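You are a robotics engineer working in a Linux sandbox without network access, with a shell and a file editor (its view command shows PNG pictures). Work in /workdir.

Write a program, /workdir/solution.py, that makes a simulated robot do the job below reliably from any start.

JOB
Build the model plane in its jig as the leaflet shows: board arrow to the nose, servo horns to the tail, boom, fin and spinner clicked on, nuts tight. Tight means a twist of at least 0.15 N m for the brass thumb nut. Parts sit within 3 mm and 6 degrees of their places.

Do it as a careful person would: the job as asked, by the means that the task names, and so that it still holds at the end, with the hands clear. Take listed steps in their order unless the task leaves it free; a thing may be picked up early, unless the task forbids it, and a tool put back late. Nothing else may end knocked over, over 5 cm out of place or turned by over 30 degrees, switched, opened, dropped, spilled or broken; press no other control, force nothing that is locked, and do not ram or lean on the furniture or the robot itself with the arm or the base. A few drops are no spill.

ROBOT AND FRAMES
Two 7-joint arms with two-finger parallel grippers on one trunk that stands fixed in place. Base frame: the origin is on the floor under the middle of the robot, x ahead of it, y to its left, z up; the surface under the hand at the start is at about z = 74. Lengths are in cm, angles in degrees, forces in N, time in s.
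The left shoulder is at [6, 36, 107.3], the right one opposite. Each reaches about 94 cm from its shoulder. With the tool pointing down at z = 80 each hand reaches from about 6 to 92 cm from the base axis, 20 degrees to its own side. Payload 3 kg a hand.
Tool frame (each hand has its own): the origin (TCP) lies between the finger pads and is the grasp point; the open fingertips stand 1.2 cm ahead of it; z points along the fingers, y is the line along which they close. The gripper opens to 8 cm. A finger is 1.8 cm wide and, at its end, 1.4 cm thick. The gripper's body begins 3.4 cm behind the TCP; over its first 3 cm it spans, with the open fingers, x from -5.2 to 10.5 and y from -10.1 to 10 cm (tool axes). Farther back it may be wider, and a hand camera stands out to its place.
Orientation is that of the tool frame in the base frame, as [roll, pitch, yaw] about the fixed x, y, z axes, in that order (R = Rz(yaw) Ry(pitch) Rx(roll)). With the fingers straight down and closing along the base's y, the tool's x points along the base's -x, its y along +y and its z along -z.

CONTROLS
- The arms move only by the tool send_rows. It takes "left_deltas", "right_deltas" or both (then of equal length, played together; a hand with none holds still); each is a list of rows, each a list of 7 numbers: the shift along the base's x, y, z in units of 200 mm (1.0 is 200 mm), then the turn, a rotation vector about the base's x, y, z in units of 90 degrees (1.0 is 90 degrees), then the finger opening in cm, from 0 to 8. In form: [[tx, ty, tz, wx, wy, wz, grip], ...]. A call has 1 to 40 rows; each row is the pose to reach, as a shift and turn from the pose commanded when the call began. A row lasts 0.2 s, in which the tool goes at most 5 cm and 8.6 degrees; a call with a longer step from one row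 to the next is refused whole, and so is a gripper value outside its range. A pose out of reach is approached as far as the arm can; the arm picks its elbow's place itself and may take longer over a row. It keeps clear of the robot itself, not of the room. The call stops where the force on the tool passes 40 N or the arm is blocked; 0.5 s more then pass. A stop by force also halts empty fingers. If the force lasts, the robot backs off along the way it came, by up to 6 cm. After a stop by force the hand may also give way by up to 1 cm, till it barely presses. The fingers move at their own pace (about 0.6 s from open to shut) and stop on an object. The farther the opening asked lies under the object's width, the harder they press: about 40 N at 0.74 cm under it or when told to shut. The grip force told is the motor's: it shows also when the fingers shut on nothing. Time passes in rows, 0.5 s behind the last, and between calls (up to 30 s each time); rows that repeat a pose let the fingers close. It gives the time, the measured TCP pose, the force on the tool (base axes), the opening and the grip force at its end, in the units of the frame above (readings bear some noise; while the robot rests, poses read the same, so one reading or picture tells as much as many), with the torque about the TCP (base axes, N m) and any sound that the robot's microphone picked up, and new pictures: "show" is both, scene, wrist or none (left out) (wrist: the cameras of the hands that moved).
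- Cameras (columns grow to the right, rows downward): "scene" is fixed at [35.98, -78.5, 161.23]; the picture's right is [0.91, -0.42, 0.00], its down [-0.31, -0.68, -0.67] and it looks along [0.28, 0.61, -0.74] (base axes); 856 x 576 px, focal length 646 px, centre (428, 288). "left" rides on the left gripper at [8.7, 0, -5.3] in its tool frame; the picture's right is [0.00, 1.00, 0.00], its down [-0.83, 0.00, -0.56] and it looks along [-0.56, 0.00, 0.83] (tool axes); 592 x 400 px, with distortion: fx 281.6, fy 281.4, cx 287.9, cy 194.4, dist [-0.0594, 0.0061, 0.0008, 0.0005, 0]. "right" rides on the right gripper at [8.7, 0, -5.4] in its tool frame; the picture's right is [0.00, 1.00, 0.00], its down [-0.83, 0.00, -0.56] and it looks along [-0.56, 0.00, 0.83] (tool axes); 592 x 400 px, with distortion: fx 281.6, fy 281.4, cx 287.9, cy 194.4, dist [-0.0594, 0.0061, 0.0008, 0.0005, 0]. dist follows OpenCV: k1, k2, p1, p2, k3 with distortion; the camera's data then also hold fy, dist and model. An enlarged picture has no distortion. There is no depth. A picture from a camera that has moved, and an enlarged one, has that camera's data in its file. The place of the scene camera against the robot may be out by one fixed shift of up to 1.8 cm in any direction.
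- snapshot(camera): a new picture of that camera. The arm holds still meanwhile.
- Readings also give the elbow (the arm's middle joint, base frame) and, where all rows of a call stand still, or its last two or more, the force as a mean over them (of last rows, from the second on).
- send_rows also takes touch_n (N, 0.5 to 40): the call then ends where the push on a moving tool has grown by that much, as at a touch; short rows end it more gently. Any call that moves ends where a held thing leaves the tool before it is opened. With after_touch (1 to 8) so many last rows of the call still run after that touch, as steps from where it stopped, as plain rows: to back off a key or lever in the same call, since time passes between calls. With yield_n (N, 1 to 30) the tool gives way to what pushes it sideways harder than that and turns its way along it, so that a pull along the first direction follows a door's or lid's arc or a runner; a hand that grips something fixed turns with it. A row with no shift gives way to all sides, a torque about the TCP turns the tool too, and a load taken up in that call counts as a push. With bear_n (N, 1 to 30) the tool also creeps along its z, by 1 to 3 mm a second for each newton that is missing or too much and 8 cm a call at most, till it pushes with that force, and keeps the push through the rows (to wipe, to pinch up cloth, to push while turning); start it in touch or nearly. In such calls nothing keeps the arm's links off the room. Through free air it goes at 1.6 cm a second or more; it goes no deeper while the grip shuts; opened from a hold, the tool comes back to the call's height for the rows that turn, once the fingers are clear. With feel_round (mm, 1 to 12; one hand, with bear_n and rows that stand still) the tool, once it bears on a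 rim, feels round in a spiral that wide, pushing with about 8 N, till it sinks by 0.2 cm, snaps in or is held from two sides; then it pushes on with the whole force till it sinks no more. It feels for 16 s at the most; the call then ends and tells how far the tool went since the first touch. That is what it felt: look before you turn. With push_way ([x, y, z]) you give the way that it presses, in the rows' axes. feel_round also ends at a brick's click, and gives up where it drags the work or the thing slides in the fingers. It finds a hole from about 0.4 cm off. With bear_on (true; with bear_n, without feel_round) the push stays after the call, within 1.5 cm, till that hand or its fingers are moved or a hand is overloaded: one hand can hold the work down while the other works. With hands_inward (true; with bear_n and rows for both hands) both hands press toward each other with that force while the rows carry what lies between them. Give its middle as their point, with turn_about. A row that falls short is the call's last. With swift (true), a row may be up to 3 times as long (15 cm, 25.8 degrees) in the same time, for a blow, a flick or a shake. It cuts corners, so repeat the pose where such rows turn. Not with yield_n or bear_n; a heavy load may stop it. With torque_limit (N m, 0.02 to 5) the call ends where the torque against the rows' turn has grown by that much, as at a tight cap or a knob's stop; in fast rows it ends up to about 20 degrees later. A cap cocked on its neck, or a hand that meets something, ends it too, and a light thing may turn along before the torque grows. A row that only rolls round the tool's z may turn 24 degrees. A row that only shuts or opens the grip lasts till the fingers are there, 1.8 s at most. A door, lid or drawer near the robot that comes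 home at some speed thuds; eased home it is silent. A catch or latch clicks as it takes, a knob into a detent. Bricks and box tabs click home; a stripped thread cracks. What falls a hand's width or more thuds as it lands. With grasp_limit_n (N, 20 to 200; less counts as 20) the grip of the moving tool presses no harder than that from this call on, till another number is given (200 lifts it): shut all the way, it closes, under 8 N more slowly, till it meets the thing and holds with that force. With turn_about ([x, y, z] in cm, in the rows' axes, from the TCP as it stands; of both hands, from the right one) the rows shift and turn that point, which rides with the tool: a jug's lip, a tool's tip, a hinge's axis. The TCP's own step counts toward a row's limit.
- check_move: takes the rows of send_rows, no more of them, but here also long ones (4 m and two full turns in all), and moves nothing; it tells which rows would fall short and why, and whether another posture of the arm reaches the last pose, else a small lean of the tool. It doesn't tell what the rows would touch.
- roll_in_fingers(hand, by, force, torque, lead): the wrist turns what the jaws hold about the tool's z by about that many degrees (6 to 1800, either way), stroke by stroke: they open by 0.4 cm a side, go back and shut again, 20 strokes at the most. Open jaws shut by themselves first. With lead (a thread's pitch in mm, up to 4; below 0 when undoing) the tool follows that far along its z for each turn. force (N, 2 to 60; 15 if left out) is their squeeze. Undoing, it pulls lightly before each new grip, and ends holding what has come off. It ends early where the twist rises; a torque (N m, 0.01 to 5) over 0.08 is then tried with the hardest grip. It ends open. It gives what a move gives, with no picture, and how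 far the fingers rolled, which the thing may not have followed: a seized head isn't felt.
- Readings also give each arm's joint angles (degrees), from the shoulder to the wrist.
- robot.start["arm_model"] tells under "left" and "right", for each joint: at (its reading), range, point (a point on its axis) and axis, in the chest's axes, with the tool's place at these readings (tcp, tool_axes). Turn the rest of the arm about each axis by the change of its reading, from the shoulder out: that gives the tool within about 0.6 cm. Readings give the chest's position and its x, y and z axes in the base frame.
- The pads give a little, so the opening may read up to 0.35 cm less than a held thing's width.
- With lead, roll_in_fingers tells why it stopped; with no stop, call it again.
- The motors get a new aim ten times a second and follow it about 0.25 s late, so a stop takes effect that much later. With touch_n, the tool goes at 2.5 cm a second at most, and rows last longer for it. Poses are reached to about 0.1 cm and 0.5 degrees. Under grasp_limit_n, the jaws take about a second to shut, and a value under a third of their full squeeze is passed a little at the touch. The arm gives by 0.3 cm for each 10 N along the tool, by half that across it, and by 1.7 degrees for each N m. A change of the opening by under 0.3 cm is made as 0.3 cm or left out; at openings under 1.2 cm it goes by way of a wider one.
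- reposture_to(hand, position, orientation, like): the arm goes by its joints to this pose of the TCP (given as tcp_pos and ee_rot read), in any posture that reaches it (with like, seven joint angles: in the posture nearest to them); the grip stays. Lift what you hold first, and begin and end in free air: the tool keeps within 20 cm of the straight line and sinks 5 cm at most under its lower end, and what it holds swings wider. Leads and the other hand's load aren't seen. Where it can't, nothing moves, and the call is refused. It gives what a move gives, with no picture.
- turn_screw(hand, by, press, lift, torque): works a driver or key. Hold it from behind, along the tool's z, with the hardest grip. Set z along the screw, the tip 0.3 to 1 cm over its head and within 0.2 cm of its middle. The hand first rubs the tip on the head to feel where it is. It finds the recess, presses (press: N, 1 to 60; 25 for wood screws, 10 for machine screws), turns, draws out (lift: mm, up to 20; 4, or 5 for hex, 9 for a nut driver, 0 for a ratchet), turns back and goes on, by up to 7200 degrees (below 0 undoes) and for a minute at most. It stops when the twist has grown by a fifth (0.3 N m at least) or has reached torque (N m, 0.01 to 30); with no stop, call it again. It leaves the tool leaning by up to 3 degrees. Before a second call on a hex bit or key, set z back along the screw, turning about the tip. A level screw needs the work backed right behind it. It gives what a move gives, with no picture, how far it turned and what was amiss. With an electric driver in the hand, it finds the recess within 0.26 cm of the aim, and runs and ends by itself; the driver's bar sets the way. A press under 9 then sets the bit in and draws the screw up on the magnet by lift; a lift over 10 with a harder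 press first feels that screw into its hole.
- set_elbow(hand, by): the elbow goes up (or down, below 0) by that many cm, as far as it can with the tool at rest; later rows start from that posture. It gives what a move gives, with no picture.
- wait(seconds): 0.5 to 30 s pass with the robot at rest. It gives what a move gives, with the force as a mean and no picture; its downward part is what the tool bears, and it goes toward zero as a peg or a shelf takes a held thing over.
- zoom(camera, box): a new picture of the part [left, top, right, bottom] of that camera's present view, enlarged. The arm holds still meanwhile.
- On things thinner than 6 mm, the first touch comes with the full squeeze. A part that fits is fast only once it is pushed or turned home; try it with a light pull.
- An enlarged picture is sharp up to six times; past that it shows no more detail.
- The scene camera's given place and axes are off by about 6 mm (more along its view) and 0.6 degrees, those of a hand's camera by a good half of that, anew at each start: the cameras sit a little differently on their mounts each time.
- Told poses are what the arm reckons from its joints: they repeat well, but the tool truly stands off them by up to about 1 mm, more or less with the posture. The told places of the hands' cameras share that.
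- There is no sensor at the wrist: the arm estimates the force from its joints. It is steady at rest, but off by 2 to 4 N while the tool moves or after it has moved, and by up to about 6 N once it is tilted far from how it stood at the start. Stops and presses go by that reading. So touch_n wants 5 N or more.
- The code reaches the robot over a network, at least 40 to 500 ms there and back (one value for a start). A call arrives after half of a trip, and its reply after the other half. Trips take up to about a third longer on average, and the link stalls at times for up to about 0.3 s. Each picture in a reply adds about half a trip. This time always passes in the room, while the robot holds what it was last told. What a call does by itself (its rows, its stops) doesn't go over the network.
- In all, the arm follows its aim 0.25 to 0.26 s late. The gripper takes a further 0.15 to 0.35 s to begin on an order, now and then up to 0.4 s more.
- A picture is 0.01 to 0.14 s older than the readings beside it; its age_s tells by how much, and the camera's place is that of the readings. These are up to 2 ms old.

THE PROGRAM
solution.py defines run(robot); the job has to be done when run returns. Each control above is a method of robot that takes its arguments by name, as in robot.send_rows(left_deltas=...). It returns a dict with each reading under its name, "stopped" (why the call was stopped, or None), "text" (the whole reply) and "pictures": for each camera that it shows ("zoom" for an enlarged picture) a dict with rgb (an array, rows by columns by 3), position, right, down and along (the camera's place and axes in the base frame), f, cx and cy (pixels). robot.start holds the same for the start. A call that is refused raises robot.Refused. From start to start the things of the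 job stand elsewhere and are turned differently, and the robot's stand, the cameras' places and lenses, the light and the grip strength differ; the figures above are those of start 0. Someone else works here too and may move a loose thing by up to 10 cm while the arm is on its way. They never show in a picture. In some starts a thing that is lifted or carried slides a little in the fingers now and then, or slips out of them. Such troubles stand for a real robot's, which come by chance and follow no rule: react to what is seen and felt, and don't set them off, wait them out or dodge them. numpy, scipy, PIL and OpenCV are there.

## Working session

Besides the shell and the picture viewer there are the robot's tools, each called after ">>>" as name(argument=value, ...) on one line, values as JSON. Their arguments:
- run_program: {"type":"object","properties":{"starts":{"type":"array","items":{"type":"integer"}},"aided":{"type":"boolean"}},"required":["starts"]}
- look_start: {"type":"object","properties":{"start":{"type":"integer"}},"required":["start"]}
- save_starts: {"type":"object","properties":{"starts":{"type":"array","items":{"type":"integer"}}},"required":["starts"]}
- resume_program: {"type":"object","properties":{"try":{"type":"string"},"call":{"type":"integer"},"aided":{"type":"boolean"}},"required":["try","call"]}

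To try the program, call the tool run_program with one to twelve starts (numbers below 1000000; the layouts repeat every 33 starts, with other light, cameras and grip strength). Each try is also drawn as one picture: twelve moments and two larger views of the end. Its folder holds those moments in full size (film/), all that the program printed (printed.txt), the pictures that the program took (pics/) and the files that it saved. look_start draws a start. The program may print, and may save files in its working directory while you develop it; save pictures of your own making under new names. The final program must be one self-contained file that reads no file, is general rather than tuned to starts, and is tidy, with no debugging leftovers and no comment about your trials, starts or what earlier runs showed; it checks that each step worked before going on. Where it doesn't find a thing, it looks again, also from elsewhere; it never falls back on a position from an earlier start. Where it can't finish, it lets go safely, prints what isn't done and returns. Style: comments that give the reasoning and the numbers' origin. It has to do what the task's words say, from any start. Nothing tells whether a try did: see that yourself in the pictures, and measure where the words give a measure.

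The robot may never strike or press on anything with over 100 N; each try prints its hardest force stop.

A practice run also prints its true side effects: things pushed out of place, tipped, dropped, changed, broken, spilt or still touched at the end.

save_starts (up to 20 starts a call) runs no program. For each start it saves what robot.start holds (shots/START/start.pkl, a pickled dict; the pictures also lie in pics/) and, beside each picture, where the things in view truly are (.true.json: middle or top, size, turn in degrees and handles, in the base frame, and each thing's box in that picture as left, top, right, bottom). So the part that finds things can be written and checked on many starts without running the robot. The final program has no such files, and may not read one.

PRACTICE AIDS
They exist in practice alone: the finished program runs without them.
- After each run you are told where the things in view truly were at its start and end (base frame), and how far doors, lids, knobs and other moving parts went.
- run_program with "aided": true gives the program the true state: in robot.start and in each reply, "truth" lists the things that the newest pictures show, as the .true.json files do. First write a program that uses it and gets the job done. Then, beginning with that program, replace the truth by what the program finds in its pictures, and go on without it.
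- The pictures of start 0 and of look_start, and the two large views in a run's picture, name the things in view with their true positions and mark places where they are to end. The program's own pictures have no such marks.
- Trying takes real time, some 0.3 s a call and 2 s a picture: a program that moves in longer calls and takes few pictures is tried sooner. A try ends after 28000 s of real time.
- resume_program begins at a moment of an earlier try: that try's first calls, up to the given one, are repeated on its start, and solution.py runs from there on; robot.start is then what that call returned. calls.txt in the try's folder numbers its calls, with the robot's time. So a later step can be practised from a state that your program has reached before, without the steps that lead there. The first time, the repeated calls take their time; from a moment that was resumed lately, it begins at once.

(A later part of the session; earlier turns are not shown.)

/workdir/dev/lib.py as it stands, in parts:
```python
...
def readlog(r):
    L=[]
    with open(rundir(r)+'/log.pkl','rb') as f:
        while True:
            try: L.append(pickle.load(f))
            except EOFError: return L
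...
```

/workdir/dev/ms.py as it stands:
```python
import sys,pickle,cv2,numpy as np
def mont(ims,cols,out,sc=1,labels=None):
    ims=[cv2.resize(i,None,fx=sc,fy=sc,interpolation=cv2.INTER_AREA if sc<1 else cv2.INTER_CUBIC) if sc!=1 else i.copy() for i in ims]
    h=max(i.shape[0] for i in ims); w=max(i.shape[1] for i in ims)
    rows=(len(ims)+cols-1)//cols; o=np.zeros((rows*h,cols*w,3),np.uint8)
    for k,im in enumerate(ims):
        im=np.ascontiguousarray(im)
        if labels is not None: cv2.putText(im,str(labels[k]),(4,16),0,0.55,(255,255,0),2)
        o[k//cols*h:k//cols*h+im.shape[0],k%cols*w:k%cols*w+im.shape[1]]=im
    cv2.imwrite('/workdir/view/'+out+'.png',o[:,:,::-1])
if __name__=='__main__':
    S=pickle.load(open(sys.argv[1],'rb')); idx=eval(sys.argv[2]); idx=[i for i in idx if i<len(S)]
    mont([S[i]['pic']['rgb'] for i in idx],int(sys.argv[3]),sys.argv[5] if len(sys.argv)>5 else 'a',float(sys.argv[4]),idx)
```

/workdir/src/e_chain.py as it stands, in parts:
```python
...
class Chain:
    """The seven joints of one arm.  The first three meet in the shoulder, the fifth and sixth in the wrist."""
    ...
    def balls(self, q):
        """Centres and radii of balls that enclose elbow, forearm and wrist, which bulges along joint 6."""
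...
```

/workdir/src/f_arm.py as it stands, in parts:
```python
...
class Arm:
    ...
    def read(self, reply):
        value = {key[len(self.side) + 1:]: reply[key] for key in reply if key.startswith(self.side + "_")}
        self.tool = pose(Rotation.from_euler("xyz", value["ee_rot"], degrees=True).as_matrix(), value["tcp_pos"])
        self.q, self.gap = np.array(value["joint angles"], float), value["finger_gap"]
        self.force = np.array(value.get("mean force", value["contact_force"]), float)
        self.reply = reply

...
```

>>> run_program(starts=[0,1,2,3,4,5,6,7,8,9,10,11])

```text
start 0: the program crashed; ended at 6 s after 3 calls; force stops 0; side effects: none; picture: runs/015_start0/film.png
truly, at the start (base frame, cm): yellow battery middle [73.1, 44.2, 75.1], turned 67.0 degrees; purple receiver middle [49.3, 9.9, 74.9], turned 133.0 degrees; tail servo middle [44.5, 18.1, 75.8], turned 86.0 degrees; tail servo middle [56.6, 8.2, 75.8], turned -89.0 degrees; blue spacer middle [41.4, 38.0, 74.6], turned 119.0 degrees; blue spacer middle [55.4, 16.9, 74.6], turned -92.0 degrees; blue spacer middle [62.1, 27.9, 74.6], turned -93.0 degrees; blue spacer middle [76.4, 3.4, 74.6], turned 18.0 degrees; controller board middle [71.4, -16.9, 74.5], turned 46.0 degrees; cardboard tailplane middle [51.5, 30.3, 74.6], turned -92.0 degrees; green-tipped wing middle [60.5, -47.7, 75.5], turned 29.0 degrees; red-tipped wing middle [79.5, -40.8, 75.5], turned -157.0 degrees; wing bridge middle [82.0, -24.0, 74.4], turned 7.0 degrees; red motor middle [47.4, -1.9, 76.7], turned 107.0 degrees; small propeller middle [85.0, 30.2, 74.5], turned -151.0 degrees; tail boom middle [67.9, 11.5, 75.9], turned -88.0 degrees
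truly, at the end (base frame, cm): yellow battery middle [73.1, 44.2, 75.1], turned 67.0 degrees; purple receiver middle [49.3, 9.9, 74.9], turned 133.0 degrees; tail servo middle [44.5, 18.1, 75.8], turned 86.0 degrees; tail servo middle [56.6, 8.2, 75.8], turned -89.0 degrees; blue spacer middle [41.4, 38.0, 74.6], turned 119.0 degrees; blue spacer middle [55.4, 16.9, 74.6], turned -92.0 degrees; blue spacer middle [62.1, 27.9, 74.6], turned -93.0 degrees; blue spacer middle [76.4, 3.4, 74.6], turned 18.0 degrees; controller board middle [71.4, -16.9, 74.5], turned 46.0 degrees; cardboard tailplane middle [51.5, 30.3, 74.6], turned -92.0 degrees; green-tipped wing middle [60.5, -47.7, 75.5], turned 29.0 degrees; red-tipped wing middle [79.5, -40.8, 75.5], turned -157.0 degrees; wing bridge middle [82.0, -24.0, 74.4], turned 7.0 degrees; red motor middle [47.4, -1.9, 76.7], turned 107.0 degrees; small propeller middle [85.0, 30.2, 74.5], turned -151.0 degrees; tail boom middle [67.9, 11.5, 75.9], turned -88.0 degrees
Traceback (most recent call last):
  File "solution.py", line 1138, in run
    P = b.survey()
  File "solution.py", line 1104, in survey
    pictures.append(arm.picture())
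                    ~~~~~~~~~~~^^
  File "solution.py", line 989, in picture
    data = self.call("snapshot", camera=self.side)["pictures"][self.side]
           ~~~~~~~~~^^^^^^^^^^^^^^^^^^^^^^^^^^^^^^
  File "solution.py", line 945, in call
    self.read(getattr(self.robot, control)(**arguments))
    ~~~~~~~~~^^^^^^^^^^^^^^^^^^^^^^^^^^^^^^^^^^^^^^^^^^^
  File "solution.py", line 939, in read
    self.tool = pose(Rotation.from_euler("xyz", value["ee_rot"], degrees=True).as_matrix(), value["tcp_pos"])
                                                ~~~~~^^^^^^^^^^
KeyError: 'ee_rot'

start 1: the program crashed; ended at 4 s after 3 calls; force stops 0; side effects: none; picture: runs/015_start1/film.png
truly, at the start (base frame, cm): yellow battery middle [44.5, 23.7, 75.1], turned 174.0 degrees; purple receiver middle [81.7, 24.9, 74.9], turned -25.0 degrees; tail servo middle [47.8, 39.2, 75.8], turned -45.0 degrees; tail servo middle [69.1, 24.1, 75.8], turned 67.0 degrees; blue spacer middle [51.6, 25.1, 74.6], turned 78.0 degrees; blue spacer middle [52.3, 17.1, 74.6], turned 59.0 degrees; blue spacer middle [51.2, 10.0, 74.6], turned -142.0 degrees; blue spacer middle [50.1, 29.3, 74.6], turned -15.0 degrees; controller board middle [60.8, -39.4, 74.5], turned -91.0 degrees; cardboard tailplane middle [54.1, 50.9, 74.6], turned 45.0 degrees; green-tipped wing middle [37.0, -7.2, 75.5], turned -92.0 degrees; red-tipped wing middle [61.1, -24.1, 75.5], turned -159.0 degrees; wing bridge middle [70.3, 11.6, 74.4], turned 167.0 degrees; red motor middle [44.9, -19.8, 76.7], turned 155.0 degrees; small propeller middle [80.4, 42.5, 74.5], turned 139.0 degrees; tail boom middle [62.6, 34.0, 75.0], turned 23.0 degrees
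truly, at the end (base frame, cm): yellow battery middle [44.5, 23.7, 75.1], turned 174.0 degrees; purple receiver middle [81.7, 24.9, 74.9], turned -25.0 degrees; tail servo middle [47.8, 39.2, 75.8], turned -45.0 degrees; blue spacer middle [51.6, 25.1, 74.6], turned 78.0 degrees; blue spacer middle [52.3, 17.1, 74.6], turned 59.0 degrees; blue spacer middle [51.2, 10.0, 74.6], turned -142.0 degrees; blue spacer middle [50.1, 29.3, 74.6], turned -15.0 degrees; controller board middle [60.8, -39.4, 74.5], turned -91.0 degrees; cardboard tailplane middle [54.1, 50.9, 74.6], turned 45.0 degrees; green-tipped wing middle [37.0, -7.2, 75.5], turned -92.0 degrees; red-tipped wing middle [61.1, -24.1, 75.5], turned -159.0 degrees; wing bridge middle [70.3, 11.6, 74.4], turned 167.0 degrees; red motor middle [44.9, -19.8, 76.7], turned 155.0 degrees; small propeller middle [80.4, 42.5, 74.5], turned 139.0 degrees; tail boom middle [62.6, 34.0, 75.0], turned 23.0 degrees; cardboard fin middle [48.4, -34.1, 74.6], turned 97.0 degrees
Traceback (most recent call last):
  File "solution.py", line 1138, in run
    P = b.survey()
  File "solution.py", line 1104, in survey
    pictures.append(arm.picture())
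                    ~~~~~~~~~~~^^
  File "solution.py", line 989, in picture
    data = self.call("snapshot", camera=self.side)["pictures"][self.side]
           ~~~~~~~~~^^^^^^^^^^^^^^^^^^^^^^^^^^^^^^
  File "solution.py", line 945, in call
    self.read(getattr(self.robot, control)(**arguments))
    ~~~~~~~~~^^^^^^^^^^^^^^^^^^^^^^^^^^^^^^^^^^^^^^^^^^^
  File "solution.py", line 939, in read
    self.tool = pose(Rotation.from_euler("xyz", value["ee_rot"], degrees=True).as_matrix(), value["tcp_pos"])
                                                ~~~~~^^^^^^^^^^
KeyError: 'ee_rot'

start 2: the program crashed; ended at 5 s after 3 calls; force stops 0; side effects: none; picture: runs/015_start2/film.png
truly, at the start (base frame, cm): yellow battery middle [63.2, 36.3, 75.1], turned 150.0 degrees; purple receiver middle [86.1, 31.1, 74.9], turned -164.0 degrees; tail servo middle [52.7, 13.7, 75.8], turned -65.0 degrees; tail servo middle [52.6, 52.1, 75.8], turned 159.0 degrees; blue spacer middle [37.1, 7.6, 74.6], turned -17.0 degrees; blue spacer middle [49.4, 19.8, 74.6], turned 113.0 degrees; blue spacer middle [83.9, 20.2, 74.6], turned 163.0 degrees; blue spacer middle [64.9, 29.3, 74.6], turned 132.0 degrees; controller board middle [63.9, -26.7, 74.5], turned 167.0 degrees; cardboard tailplane middle [69.6, 8.0, 74.6], turned 3.0 degrees; green-tipped wing middle [57.4, -46.6, 75.5], turned -109.0 degrees; red-tipped wing middle [77.4, -22.1, 75.5], turned -3.0 degrees; wing bridge middle [76.0, 17.6, 74.4], turned 1.0 degrees; red motor middle [51.6, -17.5, 76.7], turned -39.0 degrees; small propeller middle [79.1, 36.8, 74.5], turned -101.0 degrees; tail boom middle [83.0, 1.0, 75.0], turned 95.0 degrees
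truly, at the end (base frame, cm): yellow battery middle [63.2, 36.3, 75.1], turned 150.0 degrees; purple receiver middle [86.1, 31.1, 74.9], turned -164.0 degrees; tail servo middle [52.7, 13.7, 75.8], turned -65.0 degrees; tail servo middle [52.6, 52.1, 75.8], turned 159.0 degrees; blue spacer middle [37.1, 7.6, 74.6], turned -17.0 degrees; blue spacer middle [49.4, 19.8, 74.6], turned 113.0 degrees; blue spacer middle [83.9, 20.2, 74.6], turned 163.0 degrees; blue spacer middle [64.9, 29.3, 74.6], turned 132.0 degrees; controller board middle [63.9, -26.7, 74.5], turned 167.0 degrees; cardboard tailplane middle [69.6, 8.0, 74.6], turned 3.0 degrees; green-tipped wing middle [57.4, -46.6, 75.5], turned -109.0 degrees; red-tipped wing middle [77.4, -22.1, 75.5], turned -3.0 degrees; wing bridge middle [76.0, 17.6, 74.4], turned 1.0 degrees; red motor middle [51.6, -17.5, 76.7], turned -39.0 degrees; small propeller middle [79.1, 36.8, 74.5], turned -101.0 degrees; tail boom middle [83.0, 1.0, 75.0], turned 95.0 degrees
Traceback (most recent call last):
  File "solution.py", line 1138, in run
    P = b.survey()
  File "solution.py", line 1104, in survey
    pictures.append(arm.picture())
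                    ~~~~~~~~~~~^^
  File "solution.py", line 989, in picture
    data = self.call("snapshot", camera=self.side)["pictures"][self.side]
           ~~~~~~~~~^^^^^^^^^^^^^^^^^^^^^^^^^^^^^^
  File "solution.py", line 945, in call
    self.read(getattr(self.robot, control)(**arguments))
    ~~~~~~~~~^^^^^^^^^^^^^^^^^^^^^^^^^^^^^^^^^^^^^^^^^^^
  File "solution.py", line 939, in read
    self.tool = pose(Rotation.from_euler("xyz", value["ee_rot"], degrees=True).as_matrix(), value["tcp_pos"])
                                                ~~~~~^^^^^^^^^^
KeyError: 'ee_rot'

start 3: the program crashed; ended at 5 s after 3 calls; force stops 0; side effects: none; picture: runs/015_start3/film.png
truly, at the start (base frame, cm): yellow battery middle [59.0, 50.6, 75.1], turned -63.0 degrees; purple receiver middle [45.3, 21.2, 74.9], turned -129.0 degrees; tail servo middle [68.1, 48.9, 75.8], turned -128.0 degrees; tail servo middle [38.8, 20.4, 75.8], turned 142.0 degrees; blue spacer middle [79.1, 35.6, 74.6], turned 164.0 degrees; blue spacer middle [75.2, 24.7, 74.6], turned 65.0 degrees; blue spacer middle [75.5, 3.5, 74.6], turned -87.0 degrees; blue spacer middle [61.5, -19.6, 74.6], turned 111.0 degrees; controller board middle [65.0, -28.5, 74.5], turned -25.0 degrees; cardboard tailplane middle [60.1, 36.8, 74.6], turned 143.0 degrees; green-tipped wing middle [49.1, -29.0, 75.5], turned -100.0 degrees; red-tipped wing middle [80.8, -22.1, 75.5], turned 32.0 degrees; wing bridge middle [79.2, 19.8, 74.4], turned -1.0 degrees; red motor middle [49.5, 3.6, 76.7], turned -12.0 degrees; small propeller middle [81.2, 47.3, 74.5], turned -60.0 degrees; tail boom middle [92.4, 26.0, 75.0], turned -65.0 degrees
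truly, at the end (base frame, cm): yellow battery middle [59.0, 50.6, 75.1], turned -63.0 degrees; purple receiver middle [45.3, 21.2, 74.9], turned -129.0 degrees; tail servo middle [68.1, 48.9, 75.8], turned -128.0 degrees; tail servo middle [38.8, 20.4, 75.8], turned 142.0 degrees; blue spacer middle [79.1, 35.6, 74.6], turned 164.0 degrees; blue spacer middle [75.2, 24.7, 74.6], turned 65.0 degrees; blue spacer middle [75.5, 3.5, 74.6], turned -87.0 degrees; blue spacer middle [61.5, -19.6, 74.6], turned 111.0 degrees; controller board middle [65.0, -28.5, 74.5], turned -25.0 degrees; cardboard tailplane middle [60.1, 36.8, 74.6], turned 143.0 degrees; green-tipped wing middle [49.1, -29.0, 75.5], turned -100.0 degrees; red-tipped wing middle [80.8, -22.1, 75.5], turned 32.0 degrees; wing bridge middle [79.2, 19.8, 74.4], turned -1.0 degrees; red motor middle [49.5, 3.6, 76.7], turned -12.0 degrees; small propeller middle [81.2, 47.3, 74.5], turned -60.0 degrees; tail boom middle [92.4, 26.0, 75.0], turned -65.0 degrees
Traceback (most recent call last):
  File "solution.py", line 1138, in run
    P = b.survey()
  File "solution.py", line 1104, in survey
    pictures.append(arm.picture())
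                    ~~~~~~~~~~~^^
  File "solution.py", line 989, in picture
    data = self.call("snapshot", camera=self.side)["pictures"][self.side]
           ~~~~~~~~~^^^^^^^^^^^^^^^^^^^^^^^^^^^^^^
  File "solution.py", line 945, in call
    self.read(getattr(self.robot, control)(**arguments))
    ~~~~~~~~~^^^^^^^^^^^^^^^^^^^^^^^^^^^^^^^^^^^^^^^^^^^
  File "solution.py", line 939, in read
    self.tool = pose(Rotation.from_euler("xyz", value["ee_rot"], degrees=True).as_matrix(), value["tcp_pos"])
                                                ~~~~~^^^^^^^^^^
KeyError: 'ee_rot'

start 4: the program crashed; ended at 4 s after 3 calls; force stops 0; side effects: none; picture: runs/015_start4/film.png
truly, at the start (base frame, cm): yellow battery middle [69.5, 43.2, 75.1], turned -130.0 degrees; purple receiver middle [79.2, 12.2, 74.9], turned -3.0 degrees; tail servo middle [47.9, 44.2, 75.8], turned -128.0 degrees; tail servo middle [50.4, 24.7, 75.8], turned 175.0 degrees; blue spacer middle [71.4, 6.8, 74.6], turned 73.0 degrees; blue spacer middle [55.3, 49.2, 74.6], turned -165.0 degrees; blue spacer middle [41.7, -1.7, 74.6], turned 50.0 degrees; blue spacer middle [78.3, 2.8, 74.6], turned -76.0 degrees; controller board middle [71.6, -45.5, 74.5], turned -74.0 degrees; cardboard tailplane middle [92.0, 39.3, 74.6], turned -3.0 degrees; green-tipped wing middle [45.8, -31.7, 75.5], turned 52.0 degrees; red-tipped wing middle [65.8, -27.8, 75.5], turned 84.0 degrees; wing bridge middle [78.1, 25.8, 74.4], turned -23.0 degrees; red motor middle [42.4, -9.7, 76.7], turned 122.0 degrees; small propeller middle [56.8, 34.6, 74.5], turned -110.0 degrees; tail boom middle [71.0, 22.9, 75.9], turned -94.0 degrees
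truly, at the end (base frame, cm): yellow battery middle [69.5, 43.2, 75.1], turned -130.0 degrees; purple receiver middle [79.2, 12.2, 74.9], turned -3.0 degrees; tail servo middle [47.9, 44.2, 75.8], turned -128.0 degrees; tail servo middle [50.4, 24.7, 75.8], turned 175.0 degrees; blue spacer middle [55.3, 49.2, 74.6], turned -165.0 degrees; blue spacer middle [41.7, -1.7, 74.6], turned 50.0 degrees; blue spacer middle [78.3, 2.8, 74.6], turned -76.0 degrees; controller board middle [71.6, -45.5, 74.5], turned -74.0 degrees; cardboard tailplane middle [92.0, 39.3, 74.6], turned -3.0 degrees; green-tipped wing middle [45.8, -31.7, 75.5], turned 52.0 degrees; red-tipped wing middle [65.8, -27.8, 75.5], turned 84.0 degrees; wing bridge middle [78.1, 25.8, 74.4], turned -23.0 degrees; red motor middle [42.4, -9.7, 76.7], turned 122.0 degrees; small propeller middle [56.8, 34.6, 74.5], turned -110.0 degrees; tail boom middle [71.0, 22.9, 75.9], turned -94.0 degrees; cardboard fin middle [79.0, -13.7, 74.6], turned -52.0 degrees
Traceback (most recent call last):
  File "solution.py", line 1138, in run
    P = b.survey()
  File "solution.py", line 1104, in survey
    pictures.append(arm.picture())
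                    ~~~~~~~~~~~^^
  File "solution.py", line 989, in picture
    data = self.call("snapshot", camera=self.side)["pictures"][self.side]
           ~~~~~~~~~^^^^^^^^^^^^^^^^^^^^^^^^^^^^^^
  File "solution.py", line 945, in call
    self.read(getattr(self.robot, control)(**arguments))
    ~~~~~~~~~^^^^^^^^^^^^^^^^^^^^^^^^^^^^^^^^^^^^^^^^^^^
  File "solution.py", line 939, in read
    self.tool = pose(Rotation.from_euler("xyz", value["ee_rot"], degrees=True).as_matrix(), value["tcp_pos"])
                                                ~~~~~^^^^^^^^^^
KeyError: 'ee_rot'

start 5: the program crashed; ended at 6 s after 3 calls; force stops 0; side effects: none; picture: runs/015_start5/film.png
truly, at the start (base frame, cm): yellow battery middle [48.4, 21.5, 75.1], turned -3.0 degrees; purple receiver middle [51.0, 47.9, 74.9], turned -169.0 degrees; tail servo middle [64.4, 33.9, 75.8], turned -175.0 degrees; tail servo middle [48.4, 29.3, 75.8], turned 122.0 degrees; blue spacer middle [65.5, 40.8, 74.6], turned 103.0 degrees; blue spacer middle [47.9, -8.8, 74.6], turned -28.0 degrees; blue spacer middle [59.2, 36.7, 74.6], turned -22.0 degrees; blue spacer middle [78.9, 13.9, 74.6], turned -146.0 degrees; controller board middle [65.8, -32.4, 74.5], turned 19.0 degrees; cardboard tailplane middle [59.3, 23.5, 74.6], turned 8.0 degrees; green-tipped wing middle [48.3, -18.6, 75.5], turned -115.0 degrees; red-tipped wing middle [78.1, -24.8, 75.5], turned 175.0 degrees; wing bridge middle [92.1, 35.1, 74.4], turned 37.0 degrees; red motor middle [84.5, -10.9, 76.7], turned -61.0 degrees; small propeller middle [79.6, 5.2, 74.5], turned -155.0 degrees; tail boom middle [77.5, 25.3, 75.0], turned -43.0 degrees
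truly, at the end (base frame, cm): yellow battery middle [48.4, 21.5, 75.1], turned -3.0 degrees; purple receiver middle [51.0, 47.9, 74.9], turned -169.0 degrees; tail servo middle [64.4, 33.9, 75.8], turned -175.0 degrees; tail servo middle [48.4, 29.3, 75.8], turned 122.0 degrees; blue spacer middle [65.5, 40.8, 74.6], turned 103.0 degrees; blue spacer middle [47.9, -8.8, 74.6], turned -28.0 degrees; blue spacer middle [59.2, 36.7, 74.6], turned -22.0 degrees; blue spacer middle [78.9, 13.9, 74.6], turned -146.0 degrees; controller board middle [65.8, -32.4, 74.5], turned 19.0 degrees; cardboard tailplane middle [59.3, 23.5, 74.6], turned 8.0 degrees; green-tipped wing middle [48.3, -18.6, 75.5], turned -115.0 degrees; red-tipped wing middle [78.1, -24.8, 75.5], turned 175.0 degrees; wing bridge middle [92.1, 35.1, 74.4], turned 37.0 degrees; red motor middle [84.5, -10.9, 76.7], turned -61.0 degrees; small propeller middle [79.6, 5.2, 74.5], turned -155.0 degrees; tail boom middle [77.5, 25.3, 75.0], turned -43.0 degrees
Traceback (most recent call last):
  File "solution.py", line 1138, in run
    P = b.survey()
  File "solution.py", line 1104, in survey
    pictures.append(arm.picture())
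                    ~~~~~~~~~~~^^
  File "solution.py", line 989, in picture
    data = self.call("snapshot", camera=self.side)["pictures"][self.side]
           ~~~~~~~~~^^^^^^^^^^^^^^^^^^^^^^^^^^^^^^
  File "solution.py", line 945, in call
    self.read(getattr(self.robot, control)(**arguments))
    ~~~~~~~~~^^^^^^^^^^^^^^^^^^^^^^^^^^^^^^^^^^^^^^^^^^^
  File "solution.py", line 939, in read
    self.tool = pose(Rotation.from_euler("xyz", value["ee_rot"], degrees=True).as_matrix(), value["tcp_pos"])
                                                ~~~~~^^^^^^^^^^
KeyError: 'ee_rot'

start 6: the program crashed; ended at 7 s after 2 calls; force stops 0; side effects: none; picture: runs/015_start6/film.png
truly, at the start (base frame, cm): yellow battery middle [69.9, 36.7, 75.1], turned -68.0 degrees; purple receiver middle [68.9, 45.6, 74.9], turned -104.0 degrees; tail servo middle [32.1, 35.6, 75.8], turned 120.0 degrees; tail servo middle [62.7, 47.3, 75.8], turned -137.0 degrees; blue spacer middle [82.5, 9.9, 74.6], turned -148.0 degrees; blue spacer middle [39.6, 22.8, 74.6], turned 45.0 degrees; controller board middle [73.0, -26.1, 74.5], turned 41.0 degrees; cardboard tailplane middle [55.4, 44.4, 74.6], turned -2.0 degrees; green-tipped wing middle [33.1, -30.1, 75.5], turned -46.0 degrees; red-tipped wing middle [75.0, -13.1, 75.5], turned -109.0 degrees; wing bridge middle [74.6, 9.5, 74.4], turned -140.0 degrees; red motor middle [59.8, -19.8, 76.7], turned -170.0 degrees; small propeller middle [92.7, 40.6, 74.5], turned -104.0 degrees; tail boom middle [77.1, 27.1, 75.0], turned -88.0 degrees; cardboard fin middle [53.6, -37.4, 74.6], turned -107.0 degrees; brass thumb nut middle [45.6, -15.4, 74.6], turned 143.0 degrees
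truly, at the end (base frame, cm): yellow battery middle [69.9, 36.7, 75.1], turned -68.0 degrees; purple receiver middle [68.9, 45.6, 74.9], turned -104.0 degrees; tail servo middle [32.1, 35.6, 75.8], turned 120.0 degrees; tail servo middle [62.7, 47.3, 75.8], turned -137.0 degrees; blue spacer middle [82.5, 9.9, 74.6], turned -148.0 degrees; blue spacer middle [48.8, 44.5, 74.6], turned 14.0 degrees; blue spacer middle [49.6, 48.9, 74.6], turned 140.0 degrees; blue spacer middle [39.6, 22.8, 74.6], turned 45.0 degrees; controller board middle [73.0, -26.1, 74.5], turned 41.0 degrees; cardboard tailplane middle [55.4, 44.4, 74.6], turned -2.0 degrees; green-tipped wing middle [33.1, -30.1, 75.5], turned -46.0 degrees; red-tipped wing middle [75.0, -13.1, 75.5], turned -109.0 degrees; wing bridge middle [74.6, 9.5, 74.4], turned -140.0 degrees; red motor middle [59.8, -19.8, 76.7], turned -170.0 degrees; small propeller middle [92.7, 40.6, 74.5], turned -104.0 degrees; tail boom middle [77.1, 27.1, 75.0], turned -88.0 degrees
Traceback (most recent call last):
  File "solution.py", line 1138, in run
    P = b.survey()
  File "solution.py", line 1103, in survey
    self.travel(arm, near, q)
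    ~~~~~~~~~~~^^^^^^^^^^^^^^
  File "solution.py", line 1066, in travel
    arm.swing_to(posture, place)
    ~~~~~~~~~~~~^^^^^^^^^^^^^^^^
  File "solution.py", line 981, in swing_to
    raise Trouble(reply["stopped"])
<run_path>.Trouble: stopped (left hand): the arm was blocked; the commanded pose is now the measured one

start 7: the program crashed; ended at 5 s after 3 calls; force stops 0; side effects: none; picture: runs/015_start7/film.png
truly, at the start (base frame, cm): yellow battery middle [61.6, 40.5, 75.1], turned -74.0 degrees; purple receiver middle [40.7, 22.6, 74.9], turned -87.0 degrees; tail servo middle [53.2, 19.2, 75.8], turned 159.0 degrees; tail servo middle [48.8, 41.5, 75.8], turned -9.0 degrees; blue spacer middle [51.3, 27.5, 74.6], turned -134.0 degrees; blue spacer middle [68.3, 29.4, 74.6], turned 30.0 degrees; blue spacer middle [46.5, 35.6, 74.6], turned 55.0 degrees; blue spacer middle [73.1, 9.6, 74.6], turned 146.0 degrees; controller board middle [39.1, -22.4, 74.5], turned -144.0 degrees; cardboard tailplane middle [77.3, 51.8, 74.6], turned 130.0 degrees; green-tipped wing middle [54.9, -25.5, 75.5], turned -96.0 degrees; red-tipped wing middle [46.4, -42.0, 75.5], turned -178.0 degrees; wing bridge middle [72.9, 28.6, 74.4], turned -1.0 degrees; red motor middle [47.2, -9.1, 76.7], turned 159.0 degrees; small propeller middle [80.0, 24.1, 74.5], turned -115.0 degrees; tail boom middle [75.1, -12.5, 75.0], turned 71.0 degrees
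truly, at the end (base frame, cm): yellow battery middle [61.6, 40.5, 75.1], turned -74.0 degrees; purple receiver middle [40.7, 22.6, 74.9], turned -87.0 degrees; tail servo middle [53.2, 19.2, 75.8], turned 159.0 degrees; tail servo middle [48.8, 41.5, 75.8], turned -9.0 degrees; blue spacer middle [51.3, 27.5, 74.6], turned -134.0 degrees; blue spacer middle [68.3, 29.4, 74.6], turned 30.0 degrees; blue spacer middle [46.5, 35.6, 74.6], turned 55.0 degrees; controller board middle [39.1, -22.4, 74.5], turned -144.0 degrees; cardboard tailplane middle [77.3, 51.8, 74.6], turned 130.0 degrees; green-tipped wing middle [54.9, -25.5, 75.5], turned -96.0 degrees; red-tipped wing middle [46.4, -42.0, 75.5], turned -178.0 degrees; wing bridge middle [72.9, 28.6, 74.4], turned -1.0 degrees; red motor middle [47.2, -9.1, 76.7], turned 159.0 degrees; small propeller middle [80.0, 24.1, 74.5], turned -115.0 degrees; tail boom middle [75.1, -12.5, 75.0], turned 71.0 degrees; cardboard fin middle [69.3, -39.1, 74.6], turned -5.0 degrees
Traceback (most recent call last):
  File "solution.py", line 1138, in run
    P = b.survey()
  File "solution.py", line 1104, in survey
    pictures.append(arm.picture())
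                    ~~~~~~~~~~~^^
  File "solution.py", line 989, in picture
    data = self.call("snapshot", camera=self.side)["pictures"][self.side]
           ~~~~~~~~~^^^^^^^^^^^^^^^^^^^^^^^^^^^^^^
  File "solution.py", line 945, in call
    self.read(getattr(self.robot, control)(**arguments))
    ~~~~~~~~~^^^^^^^^^^^^^^^^^^^^^^^^^^^^^^^^^^^^^^^^^^^
  File "solution.py", line 939, in read
    self.tool = pose(Rotation.from_euler("xyz", value["ee_rot"], degrees=True).as_matrix(), value["tcp_pos"])
                                                ~~~~~^^^^^^^^^^
KeyError: 'ee_rot'

start 8: the program crashed; ended at 7 s after 2 calls; force stops 0; side effects: none; picture: runs/015_start8/film.png
truly, at the start (base frame, cm): yellow battery middle [77.0, 32.6, 75.1], turned 142.0 degrees; purple receiver middle [39.6, 13.1, 74.9], turned -54.0 degrees; tail servo middle [49.3, 48.8, 75.8], turned -153.0 degrees; tail servo middle [39.5, 20.1, 75.8], turned -18.0 degrees; blue spacer middle [54.5, 26.1, 74.6], turned 38.0 degrees; blue spacer middle [51.3, 55.9, 74.6], turned -96.0 degrees; blue spacer middle [37.1, 34.4, 74.6], turned 109.0 degrees; blue spacer middle [68.9, 30.3, 74.6], turned 50.0 degrees; controller board middle [50.2, -31.8, 74.5], turned -111.0 degrees; cardboard tailplane middle [64.1, 44.7, 74.6], turned -45.0 degrees; green-tipped wing middle [46.9, -11.7, 75.5], turned -116.0 degrees; red-tipped wing middle [63.2, -43.6, 75.5], turned -168.0 degrees; wing bridge middle [80.3, 2.1, 74.4], turned 18.0 degrees; red motor middle [69.3, -6.1, 76.7], turned -117.0 degrees; small propeller middle [82.2, 47.8, 74.5], turned 165.0 degrees; tail boom middle [70.7, 13.9, 75.0], turned -63.0 degrees
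truly, at the end (base frame, cm): yellow battery middle [77.0, 32.6, 75.1], turned 142.0 degrees; purple receiver middle [39.6, 13.1, 74.9], turned -54.0 degrees; tail servo middle [49.3, 48.8, 75.8], turned -153.0 degrees; tail servo middle [39.5, 20.1, 75.8], turned -18.0 degrees; blue spacer middle [54.5, 26.1, 74.6], turned 38.0 degrees; blue spacer middle [51.3, 55.9, 74.6], turned -96.0 degrees; blue spacer middle [37.1, 34.4, 74.6], turned 109.0 degrees; blue spacer middle [68.9, 30.3, 74.6], turned 50.0 degrees; controller board middle [50.2, -31.8, 74.5], turned -111.0 degrees; cardboard tailplane middle [64.1, 44.7, 74.6], turned -45.0 degrees; green-tipped wing middle [46.9, -11.7, 75.5], turned -116.0 degrees; red-tipped wing middle [63.2, -43.6, 75.5], turned -168.0 degrees; wing bridge middle [80.3, 2.1, 74.4], turned 18.0 degrees; red motor middle [69.3, -6.1, 76.7], turned -117.0 degrees; small propeller middle [82.2, 47.8, 74.5], turned 165.0 degrees; tail boom middle [70.7, 13.9, 75.0], turned -63.0 degrees
Traceback (most recent call last):
  File "solution.py", line 1138, in run
    P = b.survey()
  File "solution.py", line 1103, in survey
    self.travel(arm, near, q)
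    ~~~~~~~~~~~^^^^^^^^^^^^^^
  File "solution.py", line 1066, in travel
    arm.swing_to(posture, place)
    ~~~~~~~~~~~~^^^^^^^^^^^^^^^^
  File "solution.py", line 981, in swing_to
    raise Trouble(reply["stopped"])
<run_path>.Trouble: stopped (left hand): the arm was blocked (forearm on something outside); the commanded pose is now the measured one

start 9: the program crashed; ended at 4 s after 3 calls; force stops 0; side effects: none; picture: runs/015_start9/film.png
truly, at the start (base frame, cm): yellow battery middle [63.0, 29.5, 75.1], turned 153.0 degrees; purple receiver middle [78.9, 29.7, 74.9], turned -35.0 degrees; tail servo middle [59.2, 40.3, 75.8], turned -163.0 degrees; tail servo middle [82.2, 3.7, 75.8], turned -173.0 degrees; blue spacer middle [55.0, -0.9, 74.6], turned 81.0 degrees; blue spacer middle [68.3, 24.4, 74.6], turned 58.0 degrees; blue spacer middle [52.2, 17.9, 74.6], turned -42.0 degrees; blue spacer middle [86.5, -5.2, 74.6], turned -120.0 degrees; controller board middle [66.6, -40.8, 74.5], turned 84.0 degrees; green-tipped wing middle [56.1, -26.0, 75.5], turned 98.0 degrees; red-tipped wing middle [78.2, -25.0, 75.5], turned 145.0 degrees; wing bridge middle [74.8, 16.2, 74.4], turned 4.0 degrees; red motor middle [55.9, -14.6, 76.7], turned -77.0 degrees; small propeller middle [71.9, 41.8, 74.5], turned 35.0 degrees; tail boom middle [91.5, 28.1, 75.0], turned -97.0 degrees; cardboard fin middle [56.7, -43.8, 74.6], turned -11.0 degrees
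truly, at the end (base frame, cm): yellow battery middle [63.0, 29.5, 75.1], turned 153.0 degrees; purple receiver middle [78.9, 29.7, 74.9], turned -35.0 degrees; tail servo middle [59.2, 40.3, 75.8], turned -163.0 degrees; tail servo middle [82.2, 3.7, 75.8], turned -173.0 degrees; blue spacer middle [55.0, -0.9, 74.6], turned 81.0 degrees; blue spacer middle [68.3, 24.4, 74.6], turned 58.0 degrees; blue spacer middle [52.2, 17.9, 74.6], turned -42.0 degrees; blue spacer middle [86.5, -5.2, 74.6], turned -120.0 degrees; controller board middle [66.6, -40.8, 74.5], turned 84.0 degrees; cardboard tailplane middle [35.7, 17.4, 74.6], turned -70.0 degrees; green-tipped wing middle [56.1, -26.0, 75.5], turned 98.0 degrees; red-tipped wing middle [78.2, -25.0, 75.5], turned 145.0 degrees; wing bridge middle [74.8, 16.2, 74.4], turned 4.0 degrees; red motor middle [55.9, -14.6, 76.7], turned -77.0 degrees; small propeller middle [71.9, 41.8, 74.5], turned 35.0 degrees; tail boom middle [91.5, 28.1, 75.0], turned -97.0 degrees
Traceback (most recent call last):
  File "solution.py", line 1138, in run
    P = b.survey()
  File "solution.py", line 1104, in survey
    pictures.append(arm.picture())
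                    ~~~~~~~~~~~^^
  File "solution.py", line 989, in picture
    data = self.call("snapshot", camera=self.side)["pictures"][self.side]
           ~~~~~~~~~^^^^^^^^^^^^^^^^^^^^^^^^^^^^^^
  File "solution.py", line 945, in call
    self.read(getattr(self.robot, control)(**arguments))
    ~~~~~~~~~^^^^^^^^^^^^^^^^^^^^^^^^^^^^^^^^^^^^^^^^^^^
  File "solution.py", line 939, in read
    self.tool = pose(Rotation.from_euler("xyz", value["ee_rot"], degrees=True).as_matrix(), value["tcp_pos"])
                                                ~~~~~^^^^^^^^^^
KeyError: 'ee_rot'

start 10: the program crashed; ended at 4 s after 3 calls; force stops 0; side effects: none; picture: runs/015_start10/film.png
truly, at the start (base frame, cm): yellow battery middle [53.4, 15.1, 75.1], turned 100.0 degrees; purple receiver middle [65.8, 48.4, 74.9], turned -114.0 degrees; tail servo middle [59.7, 41.9, 75.8], turned 88.0 degrees; tail servo middle [66.9, 22.2, 75.8], turned 139.0 degrees; blue spacer middle [55.6, 9.5, 74.6], turned -102.0 degrees; blue spacer middle [39.9, 4.8, 74.6], turned -90.0 degrees; blue spacer middle [56.9, 35.2, 74.6], turned 141.0 degrees; blue spacer middle [56.6, -16.4, 74.6], turned 47.0 degrees; controller board middle [61.3, -23.3, 74.5], turned -173.0 degrees; cardboard tailplane middle [74.0, 58.7, 74.6], turned -115.0 degrees; green-tipped wing middle [33.7, -6.5, 75.5], turned -153.0 degrees; red-tipped wing middle [75.7, -26.5, 75.5], turned -142.0 degrees; wing bridge middle [73.2, 19.7, 74.4], turned -170.0 degrees; red motor middle [51.3, -14.4, 76.7], turned -30.0 degrees; small propeller middle [79.0, 40.1, 74.5], turned 24.0 degrees; tail boom middle [39.9, 27.8, 75.0], turned 101.0 degrees
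truly, at the end (base frame, cm): yellow battery middle [53.4, 15.1, 75.1], turned 100.0 degrees; purple receiver middle [65.8, 48.4, 74.9], turned -114.0 degrees; tail servo middle [59.7, 41.9, 75.8], turned 88.0 degrees; tail servo middle [66.9, 22.2, 75.8], turned 139.0 degrees; blue spacer middle [55.6, 9.5, 74.6], turned -102.0 degrees; blue spacer middle [39.9, 4.8, 74.6], turned -90.0 degrees; blue spacer middle [56.9, 35.2, 74.6], turned 141.0 degrees; blue spacer middle [56.6, -16.4, 74.6], turned 47.0 degrees; controller board middle [61.3, -23.3, 74.5], turned -173.0 degrees; cardboard tailplane middle [74.0, 58.7, 74.6], turned -115.0 degrees; green-tipped wing middle [33.7, -6.5, 75.5], turned -153.0 degrees; red-tipped wing middle [75.7, -26.5, 75.5], turned -142.0 degrees; wing bridge middle [73.2, 19.7, 74.4], turned -170.0 degrees; red motor middle [51.3, -14.4, 76.7], turned -30.0 degrees; small propeller middle [79.0, 40.1, 74.5], turned 24.0 degrees; tail boom middle [39.9, 27.8, 75.0], turned 101.0 degrees
Traceback (most recent call last):
  File "solution.py", line 1138, in run
    P = b.survey()
  File "solution.py", line 1104, in survey
    pictures.append(arm.picture())
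                    ~~~~~~~~~~~^^
  File "solution.py", line 989, in picture
    data = self.call("snapshot", camera=self.side)["pictures"][self.side]
           ~~~~~~~~~^^^^^^^^^^^^^^^^^^^^^^^^^^^^^^
  File "solution.py", line 945, in call
    self.read(getattr(self.robot, control)(**arguments))
    ~~~~~~~~~^^^^^^^^^^^^^^^^^^^^^^^^^^^^^^^^^^^^^^^^^^^
  File "solution.py", line 939, in read
    self.tool = pose(Rotation.from_euler("xyz", value["ee_rot"], degrees=True).as_matrix(), value["tcp_pos"])
                                                ~~~~~^^^^^^^^^^
KeyError: 'ee_rot'

start 11: the program crashed; ended at 5 s after 3 calls; force stops 0; side effects: none; picture: runs/015_start11/film.png
truly, at the start (base frame, cm): yellow battery middle [63.7, 32.2, 75.1], turned 72.0 degrees; purple receiver middle [53.1, 4.6, 74.9], turned 4.0 degrees; tail servo middle [46.9, 6.1, 75.8], turned 115.0 degrees; tail servo middle [43.9, 25.4, 75.8], turned -178.0 degrees; blue spacer middle [46.6, 13.7, 74.6], turned 103.0 degrees; blue spacer middle [80.8, 5.0, 74.6], turned 156.0 degrees; blue spacer middle [77.2, -0.1, 74.6], turned 4.0 degrees; blue spacer middle [45.5, -27.0, 74.6], turned -64.0 degrees; controller board middle [75.6, -18.3, 74.5], turned 45.0 degrees; cardboard tailplane middle [49.8, 46.7, 74.6], turned 111.0 degrees; green-tipped wing middle [45.6, -41.5, 75.5], turned -69.0 degrees; red-tipped wing middle [77.1, -36.9, 75.5], turned -16.0 degrees; wing bridge middle [91.0, 25.2, 74.4], turned 0.0 degrees; red motor middle [40.7, -2.7, 76.7], turned 160.0 degrees; small propeller middle [79.9, 18.2, 74.5], turned 98.0 degrees; tail boom middle [69.6, 18.7, 75.9], turned -87.0 degrees
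truly, at the end (base frame, cm): yellow battery middle [63.7, 32.2, 75.1], turned 72.0 degrees; purple receiver middle [53.1, 4.6, 74.9], turned 4.0 degrees; tail servo middle [46.9, 6.1, 75.8], turned 115.0 degrees; tail servo middle [43.9, 25.4, 75.8], turned -178.0 degrees; blue spacer middle [46.6, 13.7, 74.6], turned 103.0 degrees; blue spacer middle [80.8, 5.0, 74.6], turned 156.0 degrees; blue spacer middle [77.2, -0.1, 74.6], turned 4.0 degrees; blue spacer middle [45.5, -27.0, 74.6], turned -64.0 degrees; controller board middle [75.6, -18.3, 74.5], turned 45.0 degrees; cardboard tailplane middle [49.8, 46.7, 74.6], turned 111.0 degrees; green-tipped wing middle [45.6, -41.5, 75.5], turned -69.0 degrees; red-tipped wing middle [77.1, -36.9, 75.5], turned -16.0 degrees; wing bridge middle [91.0, 25.2, 74.4], turned 0.0 degrees; red motor middle [40.7, -2.7, 76.7], turned 160.0 degrees; small propeller middle [79.9, 18.2, 74.5], turned 98.0 degrees; tail boom middle [69.6, 18.7, 75.9], turned -87.0 degrees
Traceback (most recent call last):
  File "solution.py", line 1138, in run
    P = b.survey()
  File "solution.py", line 1104, in survey
    pictures.append(arm.picture())
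                    ~~~~~~~~~~~^^
  File "solution.py", line 989, in picture
    data = self.call("snapshot", camera=self.side)["pictures"][self.side]
           ~~~~~~~~~^^^^^^^^^^^^^^^^^^^^^^^^^^^^^^
  File "solution.py", line 945, in call
    self.read(getattr(self.robot, control)(**arguments))
    ~~~~~~~~~^^^^^^^^^^^^^^^^^^^^^^^^^^^^^^^^^^^^^^^^^^^
  File "solution.py", line 939, in read
    self.tool = pose(Rotation.from_euler("xyz", value["ee_rot"], degrees=True).as_matrix(), value["tcp_pos"])
                                                ~~~~~^^^^^^^^^^
KeyError: 'ee_rot'
```

```bash
ls /workdir/runs | tail -12
```

```text
015_start0
015_start1
015_start10
015_start11
015_start2
015_start3
015_start4
015_start5
015_start6
015_start7
015_start8
015_start9
```

```bash
cd /workdir; cat > dev/q1.py <<'E'
exec(open('/workdir/dev/lib.py').read())
for n in (6,8,4,1):
    L=readlog(f'015_start{n}'); st=L[0][1]; C=Chain(st,'left')
    print(n,'q0',st['left_joint angles'],st['left_elbow'])
    for e in L[1:]:
        if e[1]=='reposture_to' and e[2]['hand']=='left':
            o=e[3]; print('  to',np.round(e[2]['position'],1),'like',np.round(e[2]['like']),'\n  got',o['left_tcp_pos'],o['left_joint angles'],o['left_elbow'],o['left_contact_force'],o['t']); print('  ',C.balls(np.array(o['left_joint angles']))[0].round(0).tolist())
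        elif e[1]=='snapshot': print('  ',e[3].keys())
E
python dev/q1.py; python -c "
import cv2;a=cv2.imread('runs/015_start8/film.png');cv2.imwrite('view/a.png',a[600:,:640])"
```

```text
6 q0 [5.7, 2.6, 3.9, 105.2, -0.2, 72.2, 9.6] [15.61, 34.49, 138.51]
  to [ 50.6  41.7 109.9] like [102. -73. -69. 108. -49. 123.  43.] 
  got [45.47, 43.68, 124.53] [73.9, -51.4, -52.0, 110.5, -33.1, 111.1, 35.5] [6.29, 58.5, 130.99] [0.3, -0.6, 1.3] 7.3
   [[6.0, 58.0, 131.0], [24.0, 53.0, 139.0], [33.0, 57.0, 141.0], [28.0, 46.0, 142.0], [44.0, 54.0, 145.0], [38.0, 43.0, 147.0], [41.0, 48.0, 146.0], [47.0, 44.0, 134.0]]
8 q0 [5.3, -6.2, 5.5, 125.2, 0.7, 60.9, 10.4] [10.7, 34.8, 139.6]
  to [ 50.7  41.6 105.7] like [101. -75. -73. 112. -52. 119.  42.] 
  got [44.41, 41.5, 122.97] [67.7, -52.7, -46.9, 119.5, -33.4, 103.3, 37.5] [3.28, 58.41, 130.91] [0.4, 0.5, 1.1] 6.9
   [[3.0, 58.0, 131.0], [21.0, 52.0, 138.0], [31.0, 55.0, 140.0], [25.0, 44.0, 141.0], [41.0, 52.0, 144.0], [35.0, 40.0, 145.0], [38.0, 46.0, 144.0], [45.0, 41.0, 133.0]]
4 q0 [3.3, -10.1, 3.4, 122.1, 0.7, 68.2, 6.5] [8.51, 35.39, 139.9]
  to [ 50.5  41.6 105.1] like [ -9.  -0.   3. 119.  -3.  87.  -5.] 
  got [50.52, 41.66, 105.1] [-2.7, -0.2, -3.4, 119.2, -2.5, 86.3, -5.3] [14.1, 36.9, 138.93] [3.3, 3.2, 1.1] 4.1
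   [[14.0, 37.0, 139.0], [33.0, 39.0, 133.0], [40.0, 46.0, 131.0], [41.0, 33.0, 131.0], [51.0, 47.0, 128.0], [52.0, 34.0, 127.0], [51.0, 41.0, 128.0], [55.0, 42.0, 114.0]]
   dict_keys(['stopped', 'text', 'taken', 'pictures'])
1 q0 [14.2, -7.9, 4.8, 131.3, 0.8, 56.8, 18.4] [9.51, 34.4, 139.69]
  to [ 50.5  41.5 105.4] like [ -6.  -0.   0. 119.  -2.  87.  -5.] 
  got [50.54, 41.5, 105.35] [2.1, -0.2, -8.1, 118.8, -2.4, 86.8, -5.2] [14.11, 36.9, 138.9] [0.6, 1.5, -0.5] 3.9
   [[14.0, 37.0, 139.0], [33.0, 39.0, 133.0], [40.0, 46.0, 131.0], [41.0, 33.0, 131.0], [51.0, 47.0, 128.0], [52.0, 34.0, 128.0], [52.0, 41.0, 128.0], [55.0, 42.0, 114.0]]
   dict_keys(['stopped', 'text', 'taken', 'pictures'])
```

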